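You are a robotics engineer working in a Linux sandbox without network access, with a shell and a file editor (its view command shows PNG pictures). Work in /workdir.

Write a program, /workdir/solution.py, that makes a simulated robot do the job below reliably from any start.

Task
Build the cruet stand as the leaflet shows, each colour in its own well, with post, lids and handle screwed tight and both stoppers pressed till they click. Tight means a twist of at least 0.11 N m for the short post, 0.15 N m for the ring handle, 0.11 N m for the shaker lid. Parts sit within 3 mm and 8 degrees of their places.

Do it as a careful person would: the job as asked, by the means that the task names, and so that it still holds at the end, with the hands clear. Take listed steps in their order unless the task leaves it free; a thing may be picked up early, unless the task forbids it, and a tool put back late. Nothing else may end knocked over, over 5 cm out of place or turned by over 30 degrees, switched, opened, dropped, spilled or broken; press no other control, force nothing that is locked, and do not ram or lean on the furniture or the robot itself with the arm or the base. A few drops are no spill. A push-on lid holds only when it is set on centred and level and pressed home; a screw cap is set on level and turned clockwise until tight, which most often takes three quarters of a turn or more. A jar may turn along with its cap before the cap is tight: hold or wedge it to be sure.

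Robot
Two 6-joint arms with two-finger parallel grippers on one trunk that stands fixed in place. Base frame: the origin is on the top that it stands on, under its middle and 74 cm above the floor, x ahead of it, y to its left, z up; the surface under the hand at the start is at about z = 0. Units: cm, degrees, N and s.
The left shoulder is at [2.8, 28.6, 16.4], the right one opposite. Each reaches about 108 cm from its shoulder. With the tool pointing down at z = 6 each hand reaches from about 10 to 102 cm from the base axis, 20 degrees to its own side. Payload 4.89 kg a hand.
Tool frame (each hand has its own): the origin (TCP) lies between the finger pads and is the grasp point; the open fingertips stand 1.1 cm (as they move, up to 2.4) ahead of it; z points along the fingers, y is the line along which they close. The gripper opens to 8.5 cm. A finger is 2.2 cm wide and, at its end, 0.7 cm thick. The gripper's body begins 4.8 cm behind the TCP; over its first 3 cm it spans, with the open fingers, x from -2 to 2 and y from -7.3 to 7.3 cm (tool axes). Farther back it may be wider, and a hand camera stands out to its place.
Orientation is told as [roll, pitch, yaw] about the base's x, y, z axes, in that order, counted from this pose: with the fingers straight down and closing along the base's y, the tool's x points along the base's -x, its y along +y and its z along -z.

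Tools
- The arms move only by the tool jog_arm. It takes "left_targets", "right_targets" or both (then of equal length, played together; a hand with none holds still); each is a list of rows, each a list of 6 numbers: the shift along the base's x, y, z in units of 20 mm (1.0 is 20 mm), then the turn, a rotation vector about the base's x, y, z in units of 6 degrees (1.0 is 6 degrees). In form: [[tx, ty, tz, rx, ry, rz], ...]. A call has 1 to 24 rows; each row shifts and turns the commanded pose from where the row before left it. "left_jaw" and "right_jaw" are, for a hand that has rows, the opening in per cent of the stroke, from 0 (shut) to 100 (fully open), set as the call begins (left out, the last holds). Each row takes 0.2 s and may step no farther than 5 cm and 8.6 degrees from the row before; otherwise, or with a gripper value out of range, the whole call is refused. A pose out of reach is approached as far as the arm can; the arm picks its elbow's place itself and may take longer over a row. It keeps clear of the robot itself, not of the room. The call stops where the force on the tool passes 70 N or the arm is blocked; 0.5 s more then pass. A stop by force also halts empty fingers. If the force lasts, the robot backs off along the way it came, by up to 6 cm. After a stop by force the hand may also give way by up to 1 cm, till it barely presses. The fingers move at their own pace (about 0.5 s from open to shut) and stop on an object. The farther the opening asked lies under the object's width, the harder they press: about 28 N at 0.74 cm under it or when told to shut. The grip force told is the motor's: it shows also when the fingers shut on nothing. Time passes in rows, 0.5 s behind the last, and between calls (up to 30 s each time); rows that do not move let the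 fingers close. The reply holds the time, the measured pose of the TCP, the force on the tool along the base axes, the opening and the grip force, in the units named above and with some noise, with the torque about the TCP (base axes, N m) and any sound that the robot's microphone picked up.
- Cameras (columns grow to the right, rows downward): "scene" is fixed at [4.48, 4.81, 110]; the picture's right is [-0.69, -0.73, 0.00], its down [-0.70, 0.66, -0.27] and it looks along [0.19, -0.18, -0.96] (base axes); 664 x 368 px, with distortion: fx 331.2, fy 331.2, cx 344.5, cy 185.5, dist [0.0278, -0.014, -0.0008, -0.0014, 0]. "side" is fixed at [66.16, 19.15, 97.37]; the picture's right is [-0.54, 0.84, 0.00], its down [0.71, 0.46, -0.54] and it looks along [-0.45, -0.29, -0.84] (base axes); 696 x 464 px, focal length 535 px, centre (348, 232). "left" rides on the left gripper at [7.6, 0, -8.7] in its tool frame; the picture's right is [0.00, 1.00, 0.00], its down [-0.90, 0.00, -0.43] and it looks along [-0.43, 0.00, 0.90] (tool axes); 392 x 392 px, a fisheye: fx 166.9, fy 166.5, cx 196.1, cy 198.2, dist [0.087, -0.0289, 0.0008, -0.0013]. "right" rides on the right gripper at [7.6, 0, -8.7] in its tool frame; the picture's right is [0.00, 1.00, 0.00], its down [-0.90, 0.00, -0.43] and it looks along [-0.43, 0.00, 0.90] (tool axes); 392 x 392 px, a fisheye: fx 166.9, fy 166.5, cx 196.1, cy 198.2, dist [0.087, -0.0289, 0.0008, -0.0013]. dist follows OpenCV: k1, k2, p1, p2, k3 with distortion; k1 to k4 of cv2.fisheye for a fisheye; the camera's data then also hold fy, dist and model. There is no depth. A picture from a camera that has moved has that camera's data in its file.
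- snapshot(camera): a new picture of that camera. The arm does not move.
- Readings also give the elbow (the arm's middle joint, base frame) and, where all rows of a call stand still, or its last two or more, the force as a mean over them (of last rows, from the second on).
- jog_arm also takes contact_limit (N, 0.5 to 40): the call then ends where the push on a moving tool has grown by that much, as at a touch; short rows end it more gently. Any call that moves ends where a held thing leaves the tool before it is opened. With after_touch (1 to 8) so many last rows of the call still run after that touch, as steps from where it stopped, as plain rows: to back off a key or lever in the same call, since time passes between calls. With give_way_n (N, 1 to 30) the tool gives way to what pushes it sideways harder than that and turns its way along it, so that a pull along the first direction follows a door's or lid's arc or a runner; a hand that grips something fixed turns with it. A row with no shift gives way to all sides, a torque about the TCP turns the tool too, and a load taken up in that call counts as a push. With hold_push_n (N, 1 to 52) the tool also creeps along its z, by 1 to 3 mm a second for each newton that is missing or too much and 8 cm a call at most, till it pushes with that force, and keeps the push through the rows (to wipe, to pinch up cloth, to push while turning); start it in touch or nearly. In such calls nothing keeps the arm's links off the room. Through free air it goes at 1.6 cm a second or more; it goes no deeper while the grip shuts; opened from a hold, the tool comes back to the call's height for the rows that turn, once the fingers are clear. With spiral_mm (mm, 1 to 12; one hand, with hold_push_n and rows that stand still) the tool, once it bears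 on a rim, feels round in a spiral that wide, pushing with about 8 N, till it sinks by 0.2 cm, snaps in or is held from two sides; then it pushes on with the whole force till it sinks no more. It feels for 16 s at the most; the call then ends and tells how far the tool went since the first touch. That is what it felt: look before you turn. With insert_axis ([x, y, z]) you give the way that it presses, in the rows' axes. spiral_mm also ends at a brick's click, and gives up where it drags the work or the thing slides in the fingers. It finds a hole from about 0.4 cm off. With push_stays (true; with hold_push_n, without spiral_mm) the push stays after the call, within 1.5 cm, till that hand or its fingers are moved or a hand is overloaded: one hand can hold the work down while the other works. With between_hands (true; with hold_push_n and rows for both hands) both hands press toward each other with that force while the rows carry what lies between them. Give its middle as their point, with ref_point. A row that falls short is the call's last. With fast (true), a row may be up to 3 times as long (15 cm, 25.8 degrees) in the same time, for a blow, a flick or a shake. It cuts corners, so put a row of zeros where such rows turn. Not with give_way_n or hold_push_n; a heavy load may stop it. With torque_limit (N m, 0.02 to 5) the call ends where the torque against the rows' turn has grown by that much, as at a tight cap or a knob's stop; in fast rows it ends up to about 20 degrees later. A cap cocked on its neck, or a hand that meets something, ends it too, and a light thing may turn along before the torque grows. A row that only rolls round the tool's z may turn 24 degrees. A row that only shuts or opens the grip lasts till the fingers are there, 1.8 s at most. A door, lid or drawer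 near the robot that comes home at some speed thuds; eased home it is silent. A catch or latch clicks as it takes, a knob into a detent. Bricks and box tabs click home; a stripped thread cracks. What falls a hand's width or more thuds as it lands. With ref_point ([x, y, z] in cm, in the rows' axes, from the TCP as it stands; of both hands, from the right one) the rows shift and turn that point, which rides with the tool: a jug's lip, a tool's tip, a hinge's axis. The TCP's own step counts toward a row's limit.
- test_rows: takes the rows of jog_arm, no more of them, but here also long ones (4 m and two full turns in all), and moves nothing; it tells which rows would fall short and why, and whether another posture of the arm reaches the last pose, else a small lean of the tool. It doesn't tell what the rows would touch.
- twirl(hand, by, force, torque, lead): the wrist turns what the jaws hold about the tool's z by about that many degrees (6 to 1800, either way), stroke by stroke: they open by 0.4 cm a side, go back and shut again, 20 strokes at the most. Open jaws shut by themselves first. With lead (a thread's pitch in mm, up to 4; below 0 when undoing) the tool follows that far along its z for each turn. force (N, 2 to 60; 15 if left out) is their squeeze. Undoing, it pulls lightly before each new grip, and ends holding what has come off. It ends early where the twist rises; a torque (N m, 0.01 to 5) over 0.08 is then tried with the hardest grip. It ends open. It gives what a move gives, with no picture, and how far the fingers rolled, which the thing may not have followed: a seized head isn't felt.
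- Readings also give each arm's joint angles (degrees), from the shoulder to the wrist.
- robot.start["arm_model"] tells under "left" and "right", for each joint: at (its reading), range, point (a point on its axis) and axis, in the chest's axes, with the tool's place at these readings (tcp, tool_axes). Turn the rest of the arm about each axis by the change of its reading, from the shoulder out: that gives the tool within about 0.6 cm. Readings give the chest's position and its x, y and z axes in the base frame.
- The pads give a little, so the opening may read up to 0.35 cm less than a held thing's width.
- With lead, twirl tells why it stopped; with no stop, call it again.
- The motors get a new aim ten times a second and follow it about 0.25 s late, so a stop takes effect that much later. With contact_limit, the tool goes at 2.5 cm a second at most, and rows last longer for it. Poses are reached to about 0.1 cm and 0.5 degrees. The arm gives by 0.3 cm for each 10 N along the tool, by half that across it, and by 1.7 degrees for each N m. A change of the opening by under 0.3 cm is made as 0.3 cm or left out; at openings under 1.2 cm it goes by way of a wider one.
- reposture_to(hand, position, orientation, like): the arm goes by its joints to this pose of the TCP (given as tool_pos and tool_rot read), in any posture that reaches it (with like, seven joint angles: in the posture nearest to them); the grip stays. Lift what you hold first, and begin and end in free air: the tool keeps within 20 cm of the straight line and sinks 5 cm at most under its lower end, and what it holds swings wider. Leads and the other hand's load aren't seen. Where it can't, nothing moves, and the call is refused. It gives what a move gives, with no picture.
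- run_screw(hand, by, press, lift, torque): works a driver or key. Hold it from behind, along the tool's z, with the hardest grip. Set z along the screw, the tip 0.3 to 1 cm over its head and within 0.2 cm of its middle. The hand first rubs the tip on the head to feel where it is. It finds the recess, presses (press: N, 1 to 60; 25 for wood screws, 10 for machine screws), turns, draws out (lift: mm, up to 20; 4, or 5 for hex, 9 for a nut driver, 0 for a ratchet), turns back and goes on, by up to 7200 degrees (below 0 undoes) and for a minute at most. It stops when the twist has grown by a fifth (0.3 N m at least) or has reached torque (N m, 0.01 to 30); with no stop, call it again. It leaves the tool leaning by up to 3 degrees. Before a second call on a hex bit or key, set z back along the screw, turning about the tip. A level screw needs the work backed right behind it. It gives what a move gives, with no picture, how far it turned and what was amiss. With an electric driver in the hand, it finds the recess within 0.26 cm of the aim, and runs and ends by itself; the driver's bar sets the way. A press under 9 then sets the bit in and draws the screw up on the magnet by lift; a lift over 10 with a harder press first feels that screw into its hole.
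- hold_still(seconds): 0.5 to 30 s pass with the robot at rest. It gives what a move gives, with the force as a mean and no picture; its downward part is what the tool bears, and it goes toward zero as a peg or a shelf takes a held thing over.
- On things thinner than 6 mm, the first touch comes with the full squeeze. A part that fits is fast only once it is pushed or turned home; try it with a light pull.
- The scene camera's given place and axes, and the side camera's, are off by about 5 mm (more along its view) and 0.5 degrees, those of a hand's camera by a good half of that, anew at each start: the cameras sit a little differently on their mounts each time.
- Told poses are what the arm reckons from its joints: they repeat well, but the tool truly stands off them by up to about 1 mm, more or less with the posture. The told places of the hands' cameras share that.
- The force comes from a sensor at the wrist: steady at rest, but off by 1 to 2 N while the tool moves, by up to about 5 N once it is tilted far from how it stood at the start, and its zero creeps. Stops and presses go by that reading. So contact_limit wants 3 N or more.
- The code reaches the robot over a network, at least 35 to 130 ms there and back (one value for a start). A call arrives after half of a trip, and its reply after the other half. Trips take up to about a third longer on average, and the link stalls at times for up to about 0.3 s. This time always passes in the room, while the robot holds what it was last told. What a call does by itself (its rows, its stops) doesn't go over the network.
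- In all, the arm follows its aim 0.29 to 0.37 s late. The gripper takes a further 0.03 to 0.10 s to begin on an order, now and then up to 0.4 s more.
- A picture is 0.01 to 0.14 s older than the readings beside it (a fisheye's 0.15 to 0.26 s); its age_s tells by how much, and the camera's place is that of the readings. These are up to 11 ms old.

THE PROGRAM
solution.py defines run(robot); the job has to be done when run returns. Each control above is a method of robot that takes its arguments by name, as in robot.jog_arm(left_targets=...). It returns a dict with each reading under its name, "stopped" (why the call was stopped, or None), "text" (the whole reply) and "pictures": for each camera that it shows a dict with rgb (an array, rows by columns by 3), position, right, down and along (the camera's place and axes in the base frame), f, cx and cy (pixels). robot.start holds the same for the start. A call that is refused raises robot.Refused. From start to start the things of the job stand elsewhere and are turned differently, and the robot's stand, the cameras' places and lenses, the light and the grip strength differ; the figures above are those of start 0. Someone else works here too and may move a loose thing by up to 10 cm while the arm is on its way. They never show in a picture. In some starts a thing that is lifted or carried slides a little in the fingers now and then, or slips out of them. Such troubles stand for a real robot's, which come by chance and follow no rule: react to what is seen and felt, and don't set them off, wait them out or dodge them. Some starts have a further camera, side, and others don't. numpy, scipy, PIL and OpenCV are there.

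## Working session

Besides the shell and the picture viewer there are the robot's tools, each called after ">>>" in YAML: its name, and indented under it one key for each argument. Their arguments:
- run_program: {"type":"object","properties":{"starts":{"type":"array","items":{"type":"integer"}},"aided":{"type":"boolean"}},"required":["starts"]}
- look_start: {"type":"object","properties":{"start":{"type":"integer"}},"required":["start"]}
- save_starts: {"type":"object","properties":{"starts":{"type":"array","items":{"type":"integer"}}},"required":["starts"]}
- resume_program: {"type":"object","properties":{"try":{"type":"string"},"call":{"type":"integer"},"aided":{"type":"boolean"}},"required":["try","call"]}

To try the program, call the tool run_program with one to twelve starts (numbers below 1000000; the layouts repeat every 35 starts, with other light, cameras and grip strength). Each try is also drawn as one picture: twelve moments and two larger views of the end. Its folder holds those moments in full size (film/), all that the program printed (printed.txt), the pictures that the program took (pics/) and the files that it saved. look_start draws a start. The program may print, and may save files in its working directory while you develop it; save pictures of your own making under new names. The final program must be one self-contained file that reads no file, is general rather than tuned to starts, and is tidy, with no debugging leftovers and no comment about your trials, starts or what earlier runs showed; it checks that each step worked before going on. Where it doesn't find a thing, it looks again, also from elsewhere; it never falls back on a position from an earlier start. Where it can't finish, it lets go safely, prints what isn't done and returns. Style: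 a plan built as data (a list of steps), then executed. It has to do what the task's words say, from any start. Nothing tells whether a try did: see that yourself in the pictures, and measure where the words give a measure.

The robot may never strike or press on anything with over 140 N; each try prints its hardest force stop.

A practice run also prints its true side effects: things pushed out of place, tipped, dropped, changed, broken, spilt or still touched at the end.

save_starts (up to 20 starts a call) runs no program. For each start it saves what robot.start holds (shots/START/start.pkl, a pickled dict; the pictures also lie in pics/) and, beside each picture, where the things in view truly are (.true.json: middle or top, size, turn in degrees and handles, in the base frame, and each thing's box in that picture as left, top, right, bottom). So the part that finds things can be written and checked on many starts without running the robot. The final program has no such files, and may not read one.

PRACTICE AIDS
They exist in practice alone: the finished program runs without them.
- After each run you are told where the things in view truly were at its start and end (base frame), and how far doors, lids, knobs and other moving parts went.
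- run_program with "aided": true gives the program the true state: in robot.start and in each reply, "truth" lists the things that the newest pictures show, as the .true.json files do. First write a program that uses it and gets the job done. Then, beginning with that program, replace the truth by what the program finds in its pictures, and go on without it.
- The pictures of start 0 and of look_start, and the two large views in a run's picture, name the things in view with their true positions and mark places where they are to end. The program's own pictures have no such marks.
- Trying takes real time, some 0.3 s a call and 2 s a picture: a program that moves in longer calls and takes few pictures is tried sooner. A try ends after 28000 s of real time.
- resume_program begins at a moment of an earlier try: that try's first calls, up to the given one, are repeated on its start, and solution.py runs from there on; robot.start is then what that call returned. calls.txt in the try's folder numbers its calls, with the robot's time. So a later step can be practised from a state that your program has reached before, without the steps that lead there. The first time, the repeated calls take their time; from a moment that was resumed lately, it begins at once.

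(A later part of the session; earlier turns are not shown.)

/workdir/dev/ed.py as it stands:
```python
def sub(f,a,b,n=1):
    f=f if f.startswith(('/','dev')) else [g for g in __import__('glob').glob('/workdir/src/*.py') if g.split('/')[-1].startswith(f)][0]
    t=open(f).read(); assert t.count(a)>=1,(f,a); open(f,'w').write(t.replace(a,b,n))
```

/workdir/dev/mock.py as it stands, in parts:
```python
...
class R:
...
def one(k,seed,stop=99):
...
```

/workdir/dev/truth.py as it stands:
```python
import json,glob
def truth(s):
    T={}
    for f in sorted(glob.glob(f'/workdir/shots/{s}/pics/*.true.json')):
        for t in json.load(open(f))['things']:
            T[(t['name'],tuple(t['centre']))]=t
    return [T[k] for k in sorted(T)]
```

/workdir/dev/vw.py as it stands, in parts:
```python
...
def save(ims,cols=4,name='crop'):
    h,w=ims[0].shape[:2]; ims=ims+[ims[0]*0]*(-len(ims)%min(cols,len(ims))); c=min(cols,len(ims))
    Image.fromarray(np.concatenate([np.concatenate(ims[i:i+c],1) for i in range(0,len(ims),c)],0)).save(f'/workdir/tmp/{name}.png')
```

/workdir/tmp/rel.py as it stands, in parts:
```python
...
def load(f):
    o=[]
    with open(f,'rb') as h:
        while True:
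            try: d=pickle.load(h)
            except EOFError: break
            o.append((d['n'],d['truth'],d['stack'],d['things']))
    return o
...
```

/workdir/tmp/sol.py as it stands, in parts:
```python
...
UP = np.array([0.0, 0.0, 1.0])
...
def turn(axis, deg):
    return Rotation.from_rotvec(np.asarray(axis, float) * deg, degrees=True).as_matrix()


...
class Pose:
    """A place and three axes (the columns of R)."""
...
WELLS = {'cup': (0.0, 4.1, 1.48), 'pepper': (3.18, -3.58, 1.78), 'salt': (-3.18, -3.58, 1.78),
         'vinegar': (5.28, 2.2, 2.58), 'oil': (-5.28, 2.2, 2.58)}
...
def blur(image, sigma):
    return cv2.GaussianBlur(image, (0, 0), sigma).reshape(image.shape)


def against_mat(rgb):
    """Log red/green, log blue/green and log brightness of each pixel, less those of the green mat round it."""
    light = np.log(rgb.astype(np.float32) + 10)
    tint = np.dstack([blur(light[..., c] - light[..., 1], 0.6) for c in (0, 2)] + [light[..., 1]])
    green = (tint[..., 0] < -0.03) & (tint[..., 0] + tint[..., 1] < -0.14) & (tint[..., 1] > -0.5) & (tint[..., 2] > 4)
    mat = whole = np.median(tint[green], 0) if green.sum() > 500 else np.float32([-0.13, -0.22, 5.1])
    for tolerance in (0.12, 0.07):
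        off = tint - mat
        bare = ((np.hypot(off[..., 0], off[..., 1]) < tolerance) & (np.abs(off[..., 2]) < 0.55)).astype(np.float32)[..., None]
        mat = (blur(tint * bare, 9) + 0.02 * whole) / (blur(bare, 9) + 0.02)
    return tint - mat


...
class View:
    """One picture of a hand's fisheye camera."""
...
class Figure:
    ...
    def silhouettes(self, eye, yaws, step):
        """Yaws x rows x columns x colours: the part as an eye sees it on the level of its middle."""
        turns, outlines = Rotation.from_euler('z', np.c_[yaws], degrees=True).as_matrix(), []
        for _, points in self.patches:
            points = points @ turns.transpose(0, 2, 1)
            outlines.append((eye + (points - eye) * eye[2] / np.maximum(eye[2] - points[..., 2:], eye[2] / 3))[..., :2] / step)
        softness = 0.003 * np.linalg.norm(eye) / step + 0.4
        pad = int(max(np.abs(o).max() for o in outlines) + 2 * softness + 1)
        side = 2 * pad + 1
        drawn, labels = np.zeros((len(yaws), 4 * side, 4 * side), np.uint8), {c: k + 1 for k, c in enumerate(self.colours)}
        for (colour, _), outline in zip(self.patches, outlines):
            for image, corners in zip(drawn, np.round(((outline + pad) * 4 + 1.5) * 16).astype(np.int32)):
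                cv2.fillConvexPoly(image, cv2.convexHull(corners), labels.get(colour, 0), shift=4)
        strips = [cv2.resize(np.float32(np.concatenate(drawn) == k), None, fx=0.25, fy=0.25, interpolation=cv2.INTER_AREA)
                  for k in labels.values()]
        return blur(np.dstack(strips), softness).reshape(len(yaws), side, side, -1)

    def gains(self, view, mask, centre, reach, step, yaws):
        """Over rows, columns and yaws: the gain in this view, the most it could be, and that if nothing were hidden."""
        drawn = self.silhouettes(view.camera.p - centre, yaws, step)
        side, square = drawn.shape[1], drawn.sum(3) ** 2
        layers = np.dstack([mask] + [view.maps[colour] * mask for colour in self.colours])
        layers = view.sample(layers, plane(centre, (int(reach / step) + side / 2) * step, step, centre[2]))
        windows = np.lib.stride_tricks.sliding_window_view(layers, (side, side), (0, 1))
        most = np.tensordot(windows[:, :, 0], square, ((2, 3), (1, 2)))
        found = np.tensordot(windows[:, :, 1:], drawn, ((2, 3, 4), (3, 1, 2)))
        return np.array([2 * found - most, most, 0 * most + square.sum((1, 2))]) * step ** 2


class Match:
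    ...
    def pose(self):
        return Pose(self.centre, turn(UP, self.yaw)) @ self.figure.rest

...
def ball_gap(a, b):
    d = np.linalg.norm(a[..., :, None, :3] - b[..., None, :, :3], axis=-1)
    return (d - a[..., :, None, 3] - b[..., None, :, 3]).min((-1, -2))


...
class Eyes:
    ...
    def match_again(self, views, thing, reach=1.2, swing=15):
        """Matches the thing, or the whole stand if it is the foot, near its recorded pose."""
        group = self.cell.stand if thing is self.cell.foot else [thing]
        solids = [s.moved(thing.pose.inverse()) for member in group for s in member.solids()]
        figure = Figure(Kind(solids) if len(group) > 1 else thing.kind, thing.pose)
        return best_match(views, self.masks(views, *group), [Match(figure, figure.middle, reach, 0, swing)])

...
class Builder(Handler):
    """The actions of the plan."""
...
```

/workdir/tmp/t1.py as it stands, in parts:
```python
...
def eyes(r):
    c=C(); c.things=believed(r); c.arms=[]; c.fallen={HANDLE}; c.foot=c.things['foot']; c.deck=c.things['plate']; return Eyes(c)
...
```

View /workdir/runs/067_start221/film.png

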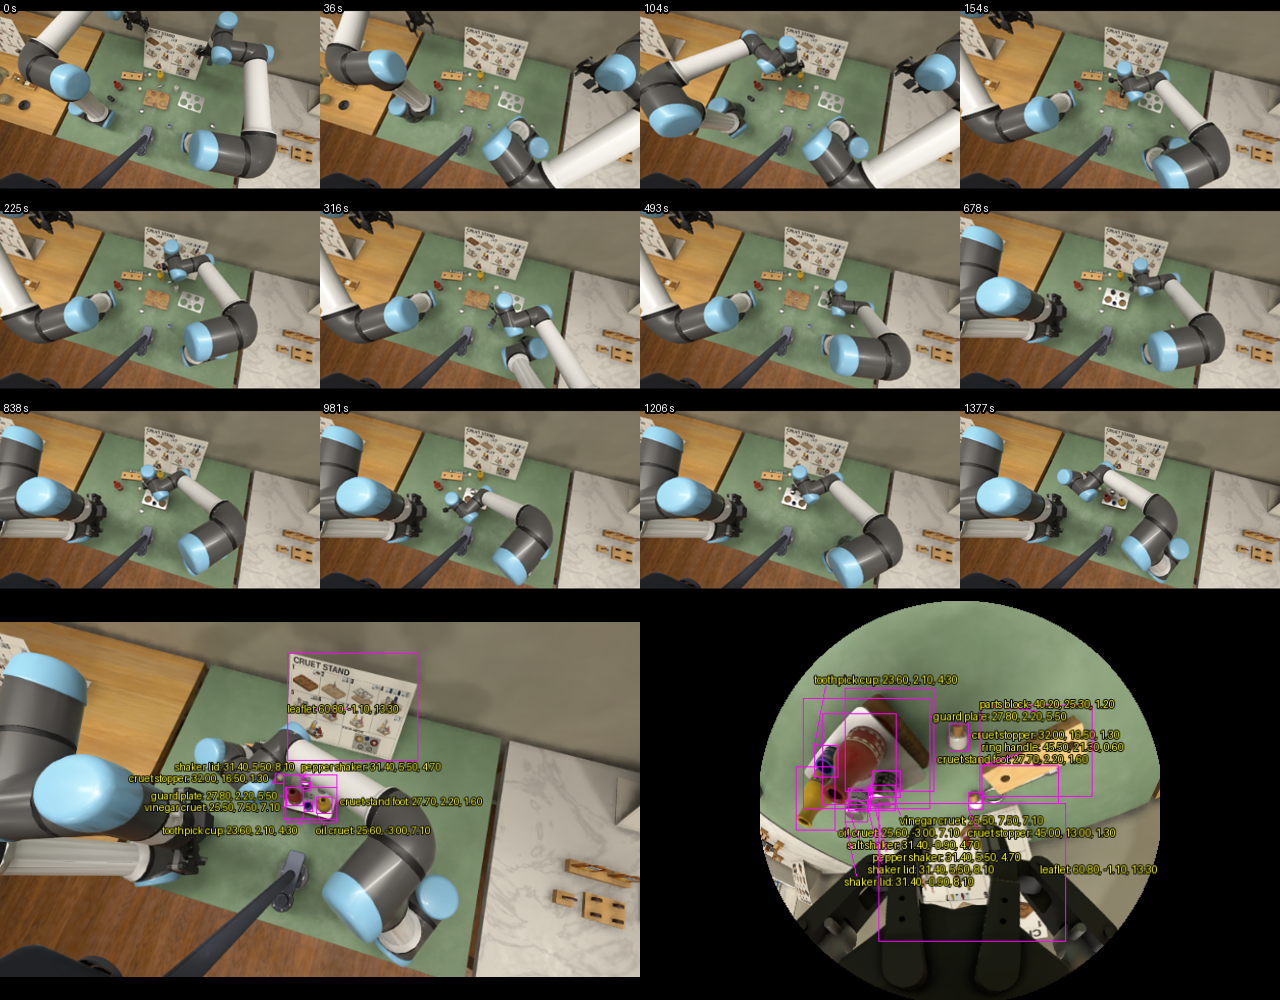

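```bash
cd /workdir && cat dev/vw.py; cat dev/harness.py; sed -n 1,200p dev/mock.py
```

```text
import sys; sys.path[:0]=['/workdir/dev','/workdir/tmp']
from mock import *
from PIL import Image,ImageDraw
np.set_printoptions(precision=2)
def records(run):
    f=open(f'/workdir/runs/{run}/views.pkl','rb')
    while True:
        try: yield pickle.load(f)
        except EOFError: return
def mkview(r):
    v=View(r['picture'],Pose(*r['mount']),r['balls'],[Solid(Pose(*p),h) for p,h in r['solids']]); v.rgb=r['picture']['rgb']; v.r=r; return v
def believed(r):
    T={n:Thing(n) for n in KINDS}
    for n,(p,f) in r['things'].items(): T[n].pose=p and Pose(*p); T[n].fitted=f
    return T
def true(r,n,near=None):
    L=[t for t in r['truth'] or [] if TRUE_NAMES.get(t['name'])==n.split()[0]]
    return min(L,key=lambda t:0 if near is None else np.linalg.norm(near-t['centre'])) if L else None
def masked(v,m): return np.uint8(v.rgb*(.45+.55*m[...,None]))
def save(ims,cols=4,name='crop'):
    h,w=ims[0].shape[:2]; ims=ims+[ims[0]*0]*(-len(ims)%min(cols,len(ims))); c=min(cols,len(ims))
    Image.fromarray(np.concatenate([np.concatenate(ims[i:i+c],1) for i in range(0,len(ims),c)],0)).save(f'/workdir/tmp/{name}.png')
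# ---- dev harness
import os,json,pickle,time,sys
exec(open('/workdir/dev/aid.py').read().split('def take_truth')[0])
np.set_printoptions(precision=2,suppress=True,linewidth=170)
CFG=json.load(open('/workdir/tmp/cfg.json'))
class Proxy:
    def __init__(s,robot,n=0): s.r=robot; s.n=n; s.start=robot.start; s.Refused=robot.Refused; s.truth={}; s.clock=0; s.f=open('trace.txt','w',buffering=1); s.last=None; s.B=None; s.e=None
    def __getattr__(s,name):
        f=getattr(s.r,name)
        def call(**kw):
            s.n+=1; r=f(**kw); s.clock=r.get('clock',s.clock)
            if name=='snapshot': s.last=r.get('truth'); s.on_snap(r,kw)
            if 'left the tool' in str(r.get('stopped')): print('   LEFT',s.n,sys._getframe(3).f_code.co_name,sys._getframe(4).f_code.co_name,sys._getframe(5).f_code.co_name,[r[h+'_tool_pos'] for h in('left','right') if h+'_targets' in kw])
            if name=='test_rows' and 'short' in r['text']: s.f.write(f"{s.n} TEST {r['text'][:500]!r}\n")
            if name=='jog_arm' and ('reach' in r['text'] or r['stopped'] and 'asked' not in r['stopped']): s.f.write(f"{s.n} STOP {r['stopped']} {[l for l in r['text'].splitlines() if 'reach' in l]} q{r['left_joint angles']} {r['right_joint angles']}\n")
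            if name=='jog_arm':
                h='left' if 'left_targets' in kw else 'right'
                ex=['TOUCH' if 'changed by as' in l else l[-110:] for l in r['text'].split('\n') if not l.startswith(('left','right','chest','clock','stops so far'))]
                st=[]; fr=sys._getframe(2)
                while fr and len(st)<8 and fr.f_code.co_name!='carry_out': st.append(fr.f_code.co_name); fr=fr.f_back
                s.f.write(f"{s.n} {s.clock:.0f} {'<'.join([x for x in st[1:] if x not in('go','shift','g')][:3])} {h[0]} {r[h+'_tool_pos']} {r[h+'_tool_rot']} w{r[h+'_width']} F{r[h+'_wrist_force']} T{r[h+'_wrist_torque']} {ex or ''}\n")
                B=s.B; arm=B and B.cell.arms[h=='right']
                if arm and arm.load and CFG.get('watch') and 'truth' in r:
                    s.n+=1; s.last=s.r.snapshot(camera=h)['truth']; arm.read(r); e=true_of(s,arm.load,arm.load_pose,True)
                    if s.e is None or s.e[0] is not arm.load: s.e=(arm.load,np.zeros(4))
                    if e is not None: e[:3]=(e[:3]@arm.pose.R).round(1)
                    if e is None or s.e[1] is None or np.abs(e-s.e[1])[:3].max()>.3 or abs(e[3]-s.e[1][3])>2.5:
                        if e is not None or s.e[1] is not None: print('   SLIDE',s.n,'t%.0f'%s.clock,arm.load.name,[x for x in st[1:] if x not in('go','shift','g')][:2],'z%.1f'%arm.pose.p[2],'w',arm.width,s.e[1],'->',e)
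                        s.e=(arm.load,e)
                elif arm and not arm.load and not arm.other.load: s.e=None
                for l in ex:
                    if 'heard' in l and 'snap' not in l: print('   ',s.n,l)
            return r
        return call
    def on_snap(s,r,kw):
        fr=sys._getframe(3); s.f.write(f"{s.n} snap {kw['camera']} {fr.f_code.co_name}\n")
def true_of(P,th,pose,raw=False):
    n=th.name.split()[0]; L=[t for t in (P.last or []) if TRUE_NAMES.get(t['name'])==n]
    if not L or pose is None: return None
    c=pose(UP*th.kind.height/2); t=min(L,key=lambda t:np.linalg.norm(c-t['centre']))
    if raw: return np.r_[np.array(t['centre'])-c,t['tilt']-np.degrees(np.arccos(np.clip(pose.R[2,2],-1,1)))].round(1)
    return f"{th.name} err{c-np.array(t['centre'])} tilt{t['tilt']} dyaw{wrap(pose.yaw-t['yaw']):.0f}"
def pk(p): return None if p is None else (p.p,p.R)
def up(p): return None if p is None else Pose(*p)
def dump(B):
    c=B.cell
    return dict(things={n:{k:(pk(v) if k=='pose' else v) for k,v in vars(t).items() if k not in('kind','name')} for n,t in B.things.items()},outline=c.outline,wall=c.wall,cruise=c.cruise,fallen=[n for n,t in B.things.items() if t.kind in c.fallen],
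        mounts=[pk(B.eyes.mounts[a]) for a in c.arms],cal=[a in B.eyes.calibrated for a in c.arms],model=c.robot.start['arm_model'])
def restore(B,D):
    c=B.cell; c.outline,c.wall,c.cruise=D['outline'],D['wall'],D['cruise']
    c.fallen={KINDS[n] for n in D.get('fallen',())}
    for n,d in D['things'].items():
        for k,v in d.items(): setattr(B.things[n],k,up(v) if k=='pose' else v)
    for a,m,k in zip(c.arms,D['mounts'],D['cal']):
        B.eyes.mounts[a]=up(m)
        if k: B.eyes.calibrated.add(a)
def hook(cls,name,after):
    f=getattr(cls,name)
    def g(s,*a,**k):
        r=f(s,*a,**k); after(s,r,*a,**k); return r
    setattr(cls,name,g)
_carry_out,_run=carry_out,run
def run(robot):
    global Builder,carry_out,PLAN
    first=0; D=None; P=Proxy(robot)
    if 'arm_model' not in robot.start or robot.start['clock']>0 or CFG.get('fresh'):
        t,first=CFG['resume']; D=pickle.load(open(f'/workdir/runs/{t}/state{first}.pkl','rb'))
        if not CFG.get('fresh'): P.n=D['n']; robot.start['arm_model']=D['model']
    def log(*a): P.f.write('# '+' '.join(map(str,a))+'\n')
    def shot(s,v,arm,*a,**k):
        if P.last:
            for e in s.cell.arms:
                if e.load: log('inhand',true_of(P,e.load,e.load_pose))
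    hook(Eyes,'shoot',shot)
    VI=open('views.pkl','wb'); vinit=View.__init__
    def vi(s,picture,mount,balls,solids):
        vinit(s,picture,mount,balls,solids); fr=sys._getframe(1); st=[]
        while fr and fr.f_code.co_name!='carry_out': st.append(fr.f_code.co_name); fr=fr.f_back
        pickle.dump(dict(n=P.n,picture=picture,mount=pk(mount),balls=balls,solids=[(pk(x.pose),x.half) for x in solids],truth=P.last,stack=st,
            things={n:(pk(t.pose),t.fitted) for n,t in P.B.things.items()}),VI); VI.flush()
    View.__init__=vi
    hook(Arm,'rest',lambda a,r: np.linalg.norm(a.aim.p-a.pose.p)>.13 and log('AIMOFF',a.aim.p-a.pose.p))
    hook(Eyes,'check',lambda s,r,arm,place,part=None,view=None: part and log('check',r,true_of(P,part,part.pose)))
    hook(Eyes,'match_again',lambda s,m,views,th,*a: log('  match',th.name,'q%.2f s%.2f'%(m.quality,m.seen),(m.pose.p-th.pose.p)[:2]) if m.quality<.45 or np.linalg.norm(m.pose.p-th.pose.p)>.5 else 0)
    hook(Rim,'fit',lambda s,r,views,masks,pose,*a,**k: log('rim',len(views),r.pose.p-pose.p,'dyaw %.1f close %d/%d play %.2f'%(wrap(r.pose.yaw-pose.yaw),r.close,r.in_sight,r.play)))
    hook(Eyes,'measure_stand',lambda s,r,arm,*a,**k: log('stand',true_of(P,s.cell.foot,s.cell.foot.pose),true_of(P,s.cell.plate,s.cell.plate.pose)))
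    hook(Builder,'screw_tight',lambda s,r,*a: log('twist',r))
    hook(Builder,'press_on',lambda s,r,*a: log('press height %.2f'%r))
    hook(Builder,'try_lid',lambda s,r,*a: log('tried',r))
    hook(Arm,'slid',lambda a,r,d: print('    slid',P.n,a.load.name,'%.2f'%d))
    init=Builder.__init__
    def binit(s,r):
        init(s,r); P.B=s
        if D: restore(s,D)
    Builder.__init__=binit
    import builtins,traceback; TB=[]
    def pr(*a,**k):
        e=sys.exc_info()[1]; log('PRINT',*a); builtins.print(*a,**k)
        if e is not None and not isinstance(e,Trouble):
            tb=traceback.format_exc()[-600:]
            if tb not in TB: builtins.print(tb)
            TB.append(tb)
            if TB.count(tb)>1: raise SystemExit
    globals()['print']=pr
    hook(Handler,'feel_way_up',lambda s,r,part: log('felt',r,true_of(P,part,part.pose),part.way))
    import random; rnd=random.Random(time.time()); DROP=set(rnd.sample(CFG['drop'][1],CFG['drop'][0])) if 'drop' in CFG else set()
    fol=Arm.follow
    def follow(s,legs,goal,opening):
        if s.load and s.load.name in DROP and np.linalg.norm(s.pose.p-goal.p)>6 and (s.load.kind is not HANDLE or abs(s.hold.R[2,2])>.95 or not CFG.get('ring')):
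            DROP.discard(s.load.name); q=np.concatenate(legs); ps=s.poses(q); d=np.r_[0,np.cumsum([a.distance(b) for a,b in zip(ps,ps[1:])])]
            k=int(np.clip(np.searchsorted(d,rnd.uniform(0,.9)*d[-1]),2,len(q)-2)); fol(s,[q[:k]],ps[k-1],None); part=s.load; part.last=s.load_pose.p; s.load=s.hold=None
            rest=ps[k-1].line_to(ps[min(k+5,len(q)-1)],3,7); s.jog(rest+rest[-1:]*3,min(s.width+1.0,STROKE)); s.grip(0); s.cell.fallen.add(part.kind)
            s.rest(); P.n+=1; T=P.r.snapshot(camera=s.side)['truth']; c=s.cell.foot.pose.p
            print('   DROP',P.n,part.name,part.last.round(),'stand',c[:2].round(),'->',[(t['centre'],t['tilt']) for t in T if TRUE_NAMES.get(t['name'])==part.name.split()[0]])
            raise Trouble('dropped')
        fol(s,legs,goal,opening)
    Arm.follow=follow
    if CFG.get('standhandle'):
        th=Handler.take_handle; done=[]
        def take_handle(s,part,suits):
            arm=th(s,part,suits)
            if arm and not done:
                done.append(1); s.cell.fallen.add(HANDLE); s.put_down(arm,s.resting_poses(part,True)); print('   stood',part.pose.p,part.way); s.eyes.lose(part)
            return arm
        Handler.take_handle=take_handle
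    full=PLAN; PLAN=full[first:CFG.get('stop',99)]; marks=[]
    def carry_out(b,step):
        k=full.index(step); d=dump(b); d['n']=P.n; pickle.dump(d,open(f'state{k}.pkl','wb')); log('STEP',k,step.aim); marks.append(f'{k}:{P.n}')
        if CFG.get('do'): exec(CFG["do"],{**globals(),"B":b,"P":P}); return False
        return _carry_out(b,step)
    t0=time.time()
    try: _run(P)
    finally: print('calls',*marks,'end',P.n,'robot %d s real %d s'%(P.clock,time.time()-t0))
"""Offline dry run of the planner: mock.py first last [seed] [-v]"""
import sys,pickle,time,os
os.environ['OPENBLAS_NUM_THREADS']='1'
sys.path[:0]=['/workdir/dev']
import glob
open('/workdir/tmp/mocksrc.py','w').write(SRC:='\n'.join(open(f).read() for f in sorted(glob.glob('/workdir/src/*.py'))))
exec(compile(SRC,'/workdir/tmp/mocksrc.py','exec'))
TERMS='slack fingers palm links palmlow wristlow ped pedfing wristself other self1 self2 cruise hand'.split()
def why(arm,poses,opening,**k):
    q=poses if isinstance(poses,np.ndarray) else arm.joints(poses); r=arm.room(q,opening,**k)
    if r.min()<-.5 and arm.kin.slack(q).min()<1: return 'slack %.0f'%arm.kin.slack(q).min()
    g=arm.gaps(q,opening,**k).min(1); i=g.argmin(); s=f'{TERMS[i]} {g[i]:.1f}'
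    if i in(1,2,3,13):
        p,R_,L=arm.kin.chain(q); b={1:carried(finger_balls(opening),p,R_),3:L}.get(i); b=carried(palm_balls(opening),p,R_) if b is None else b
        d={n:clearance(b,t.solids()).min() for n,t in arm.cell.things.items() if t.pose is not None and not(i==1 and t in k.get('spare',()))}; d['trunk']=clearance(b,TRUNK).min(); d['wall']=clearance(b,arm.cell.solids()[3:4]).min()
        s+=' '+min(d,key=d.get)
    return s
exec(open('/workdir/dev/aid.py').read().split('def take_truth')[0])
from truth import truth
np.set_printoptions(precision=1,suppress=True,linewidth=170)
V='-v' in sys.argv
LOG=[]
class R:
    Refused=KeyError
    def __init__(s,k): s.start=pickle.load(open(f'/workdir/shots/{k}/start.pkl','rb'))
def jog(s,poses,opening=None,**o):
    if opening is not None: s.width=opening
    if poses:
        s.aim=s.pose=poses[-1]; s.q=s.joints([s.pose])[0]
        assert np.isfinite(s.q).all(),'out of reach'
    if s.load: s.width=s.span
    return False
Arm.jog=jog; Arm.accepted=lambda *a:True
def touch(s,depth,*a,**k):
    if s.load: s.shift(-UP*max(0,depth-1))
    return True
Arm.touch=touch
def close_on(s,arm,part,hold,w):
    arm.load,arm.hold,part.pose=part,hold,None; arm.width=arm.span=w
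Handler.close_on=close_on
_grip=Arm.grip
def grip(s,o):
    _grip(s,o)
    if o==0 and s.other.load and s.other.load.kind is HANDLE: s.width=HANDLE.width
Builder.shut_on=lambda *a:0
Arm.grip=grip
_pd=Handler.put_down
def put_down(s,arm,places):
    p=arm.load; _pd(s,arm,places); LOG.append(f"{p.name}>{arm.side[0]}{'ILU'[p.way+1]}{'e'*int(abs(arm.span-p.kind.width)>.1)}({p.pose.p[0]:.0f},{p.pose.p[1]:.0f})")
Handler.put_down=put_down
STAT=[]
_fol=Arm.follow
def follow(s,legs,goal,opening):
    if s.load:
        c=np.array([(p@s.hold)(UP*s.load.kind.height/2) for p in s.poses(np.concatenate(legs))]); l=s.cell.foot.pose.inverse()(c)
        over=((np.abs(l[:,:2])<[LENGTH/2+1.5,WIDTH/2+1.5]).all(1))[1:]; d=np.linalg.norm(np.diff(c[:,:2],axis=0),axis=1)
        STAT.append((s.load.name.split()[0],c[:,2].max()-s.load.kind.height/2,d[over].sum(),d.sum()))
    _fol(s,legs,goal,opening)
Arm.follow=follow
class FakeView: pass
Eyes.shoot=lambda s,arm,**k:FakeView()
Eyes.check=lambda *a,**k:True
Eyes.measure_stand=Eyes.measure_plate=Eyes.fit_stand=lambda *a,**k:True
def feel_in(s,arm,aim,seat,*a): arm.go(arm.tool_for(Pose(at_height(aim.p,seat.rest),aim.R)))
Builder.feel_in=feel_in
def screw(s,*a): return iter(())
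Builder.screw=screw; Builder.screw_tight=lambda *a:1
def press_on(s,arm,part,seat,*a): s.cell.heard='heard: snap'; s.n=0; return seat.home
Builder.press_on=press_on
def twist(s,arm): s.n=getattr(s,'n',0)+1; return 0.2*(getattr(s,'t',0) and 1)
def lid(s,lid,shaker): arm=s.set_on(lid,shaker.name,LID_SEAT); arm.grip(4.3); arm.rise()
for st in PLAN:
    if st.action is Builder.screw_lid: st.action=lid
def setup(cell,k,seed):
    T=truth(k); cnt={}
    for t in T:
        n=TRUE_NAMES.get(t['name'])
        if n in('lid','stopper'): cnt[n]=cnt.get(n,0)+1; n=f'{n} {cnt[n]}'
        if t['tilt']>45 and n in('oil','salt'): t['yaw']+=-90 if k==22 else 90
        if n in cell.things: cell.things[n].pose=true_pose(t)
    ys=[t.pose.p[1] for t in cell.things.values() if t.pose]; w=cell.things['leaflet'].pose.p[0]+21
    y0,y1=min(min(ys)-10,-50),max(max(ys)+10,50)
    cell.outline=np.array([[-10,y0],[w,y0],[w,y1],[-10,y1]],float); cell.wall=w
    rng=np.random.default_rng(seed*100+k)
    for t in cell.things.values():
        if not seed or t.pose is None or t.kind in(LEAFLET,BLOCK) or rng.random()>.3: continue
        for _ in range(20):
            P=t.pose.shifted(heading(rng.uniform(0,360))*rng.uniform(3,10))
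            if t.kind.rolls and rng.random()<.4: P=on_side(at_height(P.p,t.kind.axis_height),rng.uniform(0,360))
            pts=np.concatenate([s.moved(P).skin(0) for s in t.kind.solids])
            if min(s.distance(pts).min() for s in cell.solids([t])+cell.pedestals)>1 and min(s.moved(P).distance(np.array([o.pose.p for o in cell.solids([t])])).min() for s in t.kind.solids)>1 and inside(cell.outline,pts).min()>1: t.pose=P; break
def one(k,seed,stop=99):
    LOG.clear(); B=Builder(R(k)); t0=time.time()
    def survey():
        c=B.cell
        for arm in c.arms: arm.shift(UP*max(1.0,34-arm.pose.p[2]))
        setup(c,k,seed); n=len(B.eyes.views_of_table())
        if n<8: LOG.append(f'views{n}')
        miss=[t.name for t in c.missing]
        if miss: LOG.append(f'missing{miss}')
    B.eyes.survey=survey; B.eyes.search=B.eyes.review=lambda:None
    res='ok'
    import io,contextlib
    out=io.StringIO()
    for i,step in enumerate(PLAN):
        if i==stop: return B
        if any(B.things[n].pose is None for n in step.parts): continue
        with contextlib.redirect_stdout(out): good=carry_out(B,step)
        if not good: res=f'FAIL {i}'; break
    msgs=list(dict.fromkeys(l.split(': ',1)[-1] for l in out.getvalue().splitlines()))
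    extra=[x for x in LOG if not (x.startswith(('post','stopper')) and 'U(' in x and sum(y.split('>')[0]==x.split('>')[0] for y in LOG)==1)]
    if res!='ok' or msgs or V or len(extra)>5: print(k,seed,res,'%ds'%(time.time()-t0),' '.join(extra[:9]),msgs or '',flush=True)
    return B,res
if __name__=='__main__':
    a=[x for x in sys.argv[1:] if x!='-v']
    ks=range(int(a[0]),int(a[1])+1); seed=int(a[2]) if len(a)>2 else 0
    import multiprocessing as mp
    def f(k):
        STAT.clear()
        try: return one(k,seed)[1],STAT[:]
        except Exception as e:
            import traceback; print(k,'CRASH',traceback.format_exc()[-400:]); return 'crash',[]
    with mp.Pool(2) as p: r=p.map(f,ks,1)
    S=[x for _,s in r for x in s]; r=[x for x,_ in r]
    print('ok',r.count('ok'),'of',len(r))
    for n in dict.fromkeys(x[0] for x in S):
        a=np.array([x[1:] for x in S if x[0]==n]); print('%8s n%3d  z mean %.0f, >22: %d, >32: %d   over stand %.1f   length %.0f'%(n,len(a),a[:,0].mean(),(a[:,0]>22).sum(),(a[:,0]>32).sum(),a[:,1].mean(),a[:,2].mean()))
```

View /workdir/runs/067_start217/film.png

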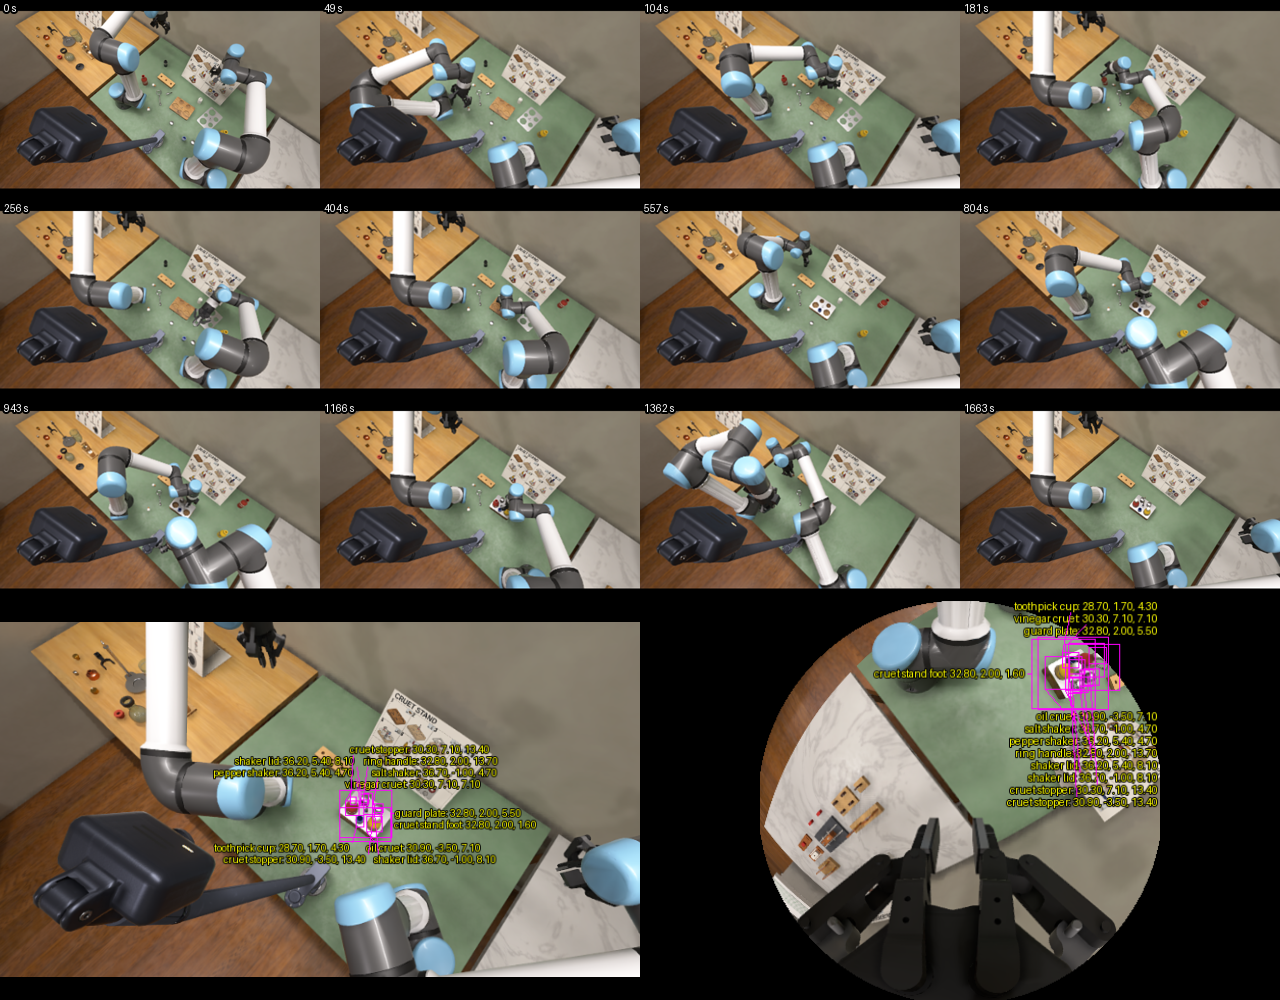

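```bash
cd /workdir && cat > tmp/mem1.py <<'E'
import sys; sys.path[:0]=['/workdir/dev','/workdir/tmp']
from vw import *
import json,tracemalloc,resource
d=json.load(open('/workdir/runs/067_start221/pics/901_right.json')); d['rgb']=np.array(Image.open('/workdir/runs/067_start221/pics/901_right.png').convert('RGB'))
B=Builder(R(11)); c=B.cell; T=B.things
F=Pose([27.7,2.2,0],turn(UP,90)); T['foot'].pose=F
for n,z,w in (('plate',4.6,None),('post',2,None),('cup',1.2,'cup'),('salt',1.2,'salt'),('pepper',1.2,'pepper'),('oil',1.2,'oil'),('vinegar',1.2,'vinegar'),('lid 1',7.2,'pepper'),('lid 2',7.2,'salt')):
    T[n].pose=F@Pose([*WELLS.get(w,(0,0))[:2],z]); T[n].fitted=True
print('rss',resource.getrusage(0).ru_maxrss//1024)
v=View(d,Pose([0,0,0]),np.array([[0,0,200,1.]]),[])
tracemalloc.start(); t=time.time()
m=B.eyes.match_again([v],T['foot']); print(m.quality,m.seen,m.pose.p,m.yaw,'peak MB',tracemalloc.get_traced_memory()[1]>>20,'%.1fs'%(time.time()-t))
print('rss',resource.getrusage(0).ru_maxrss//1024)
E
python3 tmp/mem1.py
```

```text
rss 100
0.7637269590242892 1.0000000974315486 [27.2   2.37  0.  ] 1.342869832337867 peak MB 688 2.5s
rss 834
```

```bash
cd /workdir && cp -r src bak/src_final_a && python3 - <<'E'
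import sys; sys.path.insert(0,'dev')
from ed import sub
sub('40','''        strips = [cv2.resize(np.float32(np.concatenate(drawn) == k), None, fx=0.25, fy=0.25, interpolation=cv2.INTER_AREA)
                  for k in labels.values()]
        return blur(np.dstack(strips), softness).reshape(len(yaws), side, side, -1)
''','''        strips = [cv2.resize(cv2.inRange(drawn.reshape(-1, 4 * side), k, k), None, fx=0.25, fy=0.25, interpolation=cv2.INTER_AREA)
                  for k in labels.values()]
        return blur(np.dstack(strips) / np.float32(255), softness).reshape(len(yaws), side, side, -1)
''')
sub('40','''        windows = np.lib.stride_tricks.sliding_window_view(layers, (side, side), (0, 1))
        most = np.tensordot(windows[:, :, 0], square, ((2, 3), (1, 2)))
        found = np.tensordot(windows[:, :, 1:], drawn, ((2, 3, 4), (3, 1, 2)))
''','''        most, found = correlate(layers[..., 0], square), correlate(layers[..., 1:], drawn)
''')
sub('40','''def against_mat(rgb):''','''def correlate(image, kernels):
    """Rows x columns x kernels; worked out row by row, which saves memory."""
    windows = np.lib.stride_tricks.sliding_window_view(np.ascontiguousarray(image), kernels.shape[1:])
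    return np.array([row.reshape(len(row), -1) @ kernels.reshape(len(kernels), -1).T for row in windows])


def against_mat(rgb):''')
sub('50','''    d = np.linalg.norm(a[..., :, None, :3] - b[..., None, :, :3], axis=-1)
    return (d - a[..., :, None, 3] - b[..., None, :, 3]).min((-1, -2))
''','''    return np.min([(np.linalg.norm(b[..., :3] - ball[..., None, :3], axis=-1) - b[..., 3]).min(-1) - ball[..., 3]
                   for ball in np.moveaxis(a, -2, 0)], 0)
''')
E
python3 tmp/mem1.py
cat > tmp/mem2.py <<'E'
import sys; sys.path[:0]=['/workdir/dev','/workdir/tmp']
from mock import *
import resource
def old(a,b):
    d = np.linalg.norm(a[..., :, None, :3] - b[..., None, :, :3], axis=-1)
    return (d - a[..., :, None, 3] - b[..., None, :, 3]).min((-1, -2))
def mm(a,b):
    p,q=a[...,:3],b[...,:3]
    d=np.sqrt(np.abs((p*p).sum(-1)[...,None]+(q*q).sum(-1)[...,None,:]-2*p@np.swapaxes(q,-1,-2)))
    return (d - a[..., :, None, 3] - b[..., None, :, 3]).min((-1, -2))
r=np.random.default_rng(0)
for n in (1,10,60,1000):
    a=r.normal(size=(n,60,4))*20; b=r.normal(size=(1,80,4))*20
    for f in (old,ball_gap,mm):
        t=time.time()
        for _ in range(5): x=f(a,b)
        print(n,f.__name__,'%.2f ms'%((time.time()-t)*200),np.abs(x-old(a,b)).max(),end=' | ')
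    print()
E
python3 tmp/mem2.py
```

```text
rss 100
0.763692584927532 1.0000001948561104 [27.2   2.37  0.  ] 1.342869832337867 peak MB 140 1.5s
rss 285
1 old 0.31 ms 0.0 | 1 ball_gap 1.09 ms 0.0 | 1 mm 0.15 ms 0.0 | 
10 old 3.66 ms 0.0 | 10 ball_gap 3.38 ms 0.0 | 10 mm 0.71 ms 1.4210854715202004e-14 | 
60 old 21.22 ms 0.0 | 60 ball_gap 15.12 ms 1.4210854715202004e-14 | 60 mm 3.40 ms 4.263256414560601e-14 | 
1000 old 342.89 ms 0.0 | 1000 ball_gap 220.40 ms 1.4210854715202004e-14 | 1000 mm 86.65 ms 7.105427357601002e-14 | 
```

```bash
cd /workdir && python3 - <<'E'
import sys; sys.path.insert(0,'dev')
from ed import sub
sub('50','''    return np.min([(np.linalg.norm(b[..., :3] - ball[..., None, :3], axis=-1) - b[..., 3]).min(-1) - ball[..., 3]
                   for ball in np.moveaxis(a, -2, 0)], 0)
''','''    p, q = a[..., :3], b[..., :3]
    squares = p @ np.swapaxes(-2 * q, -1, -2) + (p * p).sum(-1)[..., None] + (q * q).sum(-1)[..., None, :]
    return ((np.sqrt(np.abs(squares, out=squares), out=squares) - b[..., None, :, 3]).min(-1) - a[..., 3]).min(-1)
''')
E
python3 tmp/mem2.py
cat > tmp/mem3.py <<'E'
import sys; sys.path[:0]=['/workdir/dev','/workdir/tmp']
from mock import *
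import resource
for k in map(int,sys.argv[1:]):
    t=time.time(); print(k,one(k,0)[1],'rss',resource.getrusage(0).ru_maxrss//1024,'%ds'%(time.time()-t))
E
python3 tmp/mem3.py 7 11; sed -n '/^7[4-9][0-9] /p;/^8[0-7][0-9] /p' runs/067_start217/calls.txt | awk '{printf "%s:%s%s ",$1,$2,substr($4,1,1)}'; ls runs/067_start217/pics | grep png | sort -n | awk -F_ '$1>780' | tr '\n' ' '
```

```text
1 old 0.28 ms 0.0 | 1 ball_gap 0.10 ms 0.0 | 1 mm 0.06 ms 0.0 | 
10 old 3.48 ms 0.0 | 10 ball_gap 0.44 ms 1.4210854715202004e-14 | 10 mm 0.53 ms 1.4210854715202004e-14 | 
60 old 18.71 ms 0.0 | 60 ball_gap 2.76 ms 1.4210854715202004e-14 | 60 mm 3.18 ms 4.263256414560601e-14 | 
1000 old 354.43 ms 0.0 | 1000 ball_gap 70.40 ms 5.684341886080802e-14 | 1000 mm 103.62 ms 7.105427357601002e-14 | 
7 ok rss 135 17s
11 0 ok 25s post>rL(48,-41) post>rU(20,-16) lid 2>rU(32,-22) stopper 1>rL(38,-16) stopper 1>rU(28,-16) stopper 2>rLe(41,-9) stopper 2>rU(42,0) handle>rLe(40,-16) 
11 ok rss 135 25s
740:1242.8j 741:1244.7j 742:1245.3t 743:1250.1j 744:1251.3j 745:1251.5s 746:1257.2j 747:1262.5j 748:1263.9j 749:1265.4j 750:1267.4j 751:1268.6j 752:1268.8s 753:1270.2t 754:1274.6j 755:1275.8j 756:1276.0s 757:1282.2j 758:1283.4j 759:1283.5s 760:1284.7j 761:1286.5j 762:1287.9j 763:1289.4j 764:1291.4j 765:1292.8j 766:1294.7j 767:1295.0t 768:1298.8j 769:1300.0j 770:1300.1s 771:1301.9j 772:1302.9j 773:1304.3j 774:1306.5j 775:1307.6j 776:1309.0j 777:1310.5j 778:1311.5j 779:1313.0j 780:1315.9j 781:1317.3j 782:1318.6j 783:1320.0j 784:1322.0j 785:1323.4j 786:1324.8j 787:1326.2j 788:1328.1j 789:1329.0t 790:1332.4j 791:1332.7t 792:1338.6j 793:1340.0j 794:1341.2j 795:1341.5s 796:1342.0t 797:1345.8j 798:1347.1j 799:1347.2s 800:1353.3j 801:1354.6j 802:1354.7s 803:1356.0j 804:1358.0j 805:1359.4j 806:1361.6j 807:1363.9j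 808:1365.0j 809:1366.3j 810:1368.8j 811:1369.9j 812:1377.7j 813:1378.7j 814:1380.0j 815:1380.5t 816:1385.1j 817:1386.3j 818:1386.5s 819:1393.9j 820:1399.1j 821:1400.5j 822:1402.0j 823:1403.8j 824:1405.0j 825:1405.1s 826:1408.4t 827:1413.7j 828:1414.9j 829:1415.0s 830:1421.9j 831:1423.1j 832:1423.3s 833:1424.5j 834:1426.3j 835:1427.7j 836:1429.2j 837:1431.0j 838:1432.5j 839:1434.5j 840:1434.8t 841:1437.8j 842:1439.1j 843:1439.2s 844:1441.1j 845:1442.9j 846:1444.3j 847:1446.7j 848:1447.7j 849:1449.1j 850:1452.0j 851:1453.4j 852:1454.7j 853:1456.1j 854:1458.1j 855:1459.5j 856:1461.0j 857:1462.4j 858:1464.2j 859:1466.0t 860:1469.9j 861:1471.1j 862:1471.2s 863:1471.6t 864:1475.7j 865:1476.9j 866:1477.0s 867:1484.8j 868:1486.0j 869:1486.2s 870:1487.6j 871:1489.2j 872:1490.6j 873:1492.6j 874:1493.7t 875:1498.5j 876:1500.0j 877:1500.2t 878:1504.2j 879:1507.8j 784_left.png 790_left.png 794_left.png 802_left.png 809_left.png 813_left.png 816_left.png 828_left.png 853_right.png 857_right.png 860_right.png 877_right.png 884_right.png 888_right.png 891_right.png 903_right.png 922_right.png 926_right.png 929_right.png 951_left.png 
```

```bash
cd /workdir && python3 - <<'E'
import json,glob,numpy as np
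from PIL import Image,ImageDraw
fs=sorted(glob.glob('runs/067_start217/pics/*.json'),key=lambda f:int(f.split('/')[-1].split('_')[0]))
ims=[]
snaps=[l.split() for l in open('runs/067_start217/calls.txt') if 'snapshot' in l]
fs=[f for f in fs if not f.split('/')[-1].startswith('000')]
print(len(fs),len(snaps))
for f,s in zip(fs,snaps):
    if not 1240<float(s[1])<1480: continue
    d=json.load(open(f)); Rm=np.array([d['right'],d['down'],d['along']]).T
    C=np.array([[0,1,0],[-.9,0,-.43],[-.43,0,.9]]).T; T=Rm@np.linalg.inv(C); p=np.array(d['position'])-T@[7.6,0,-8.7]
    print(s[0],s[1],f.split('/')[-1],p.round(1),'z',T[:,2].round(2),'yaw %.0f'%np.degrees(np.arctan2(-T[1,0],-T[0,0])))
    im=Image.open(f[:-4]+'png').convert('RGB').resize((260,260)); ImageDraw.Draw(im).text((2,2),s[0]+f.split('_')[-1][:1],fill='yellow'); ims.append(np.array(im))
ims+= [ims[0]*0]*(-len(ims)%5)
Image.fromarray(np.concatenate([np.concatenate(ims[i:i+5],1) for i in range(0,len(ims),5)],0)).save('tmp/crop.png')
E
```

```text
87 87
745 1251.5 802_left.json [ 33.2 -15.2  17.9] z [-0.61 -0.35 -0.71] yaw 30
752 1268.8 809_left.json [ 34.8 -14.3  16.7] z [-0.61 -0.35 -0.71] yaw 30
756 1276.0 813_left.json [ 32.1 -15.8  16.6] z [-0.01 -0.   -1.  ] yaw 30
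759 1283.5 816_left.json [ 32.  -16.    6.6] z [-0.01 -0.   -1.  ] yaw 30
770 1300.1 828_left.json [30.3  7.2 18.7] z [-0.   -0.01 -1.  ] yaw -27
795 1341.5 853_right.json [36.1 33.5 20.4] z [-0.42  0.   -0.91] yaw -0
799 1347.2 857_right.json [32.6 34.3 18.9] z [ 0.12 -0.33 -0.94] yaw -71
802 1354.7 860_right.json [32.6 34.3  6.2] z [ 0.12 -0.33 -0.94] yaw -71
818 1386.5 877_right.json [ 42.8 -15.3  19.5] z [-0.47  0.81 -0.34] yaw -60
825 1405.1 884_right.json [ 44.  -17.4  18.3] z [-0.47  0.82 -0.34] yaw -60
829 1415.0 888_right.json [ 42.1 -14.1  18.8] z [-0.  0. -1.] yaw -0
832 1423.3 891_right.json [ 42.1 -14.1   6.8] z [-0.  0. -1.] yaw -0
843 1439.2 903_right.json [30.8 -3.4 20.8] z [-0. -0. -1.] yaw 35
862 1471.2 922_right.json [29.9 19.9 20.4] z [-0.3   0.3  -0.91] yaw -46
866 1477.0 926_right.json [27.3 21.8 19. ] z [-0.23 -0.26 -0.94] yaw 48
```

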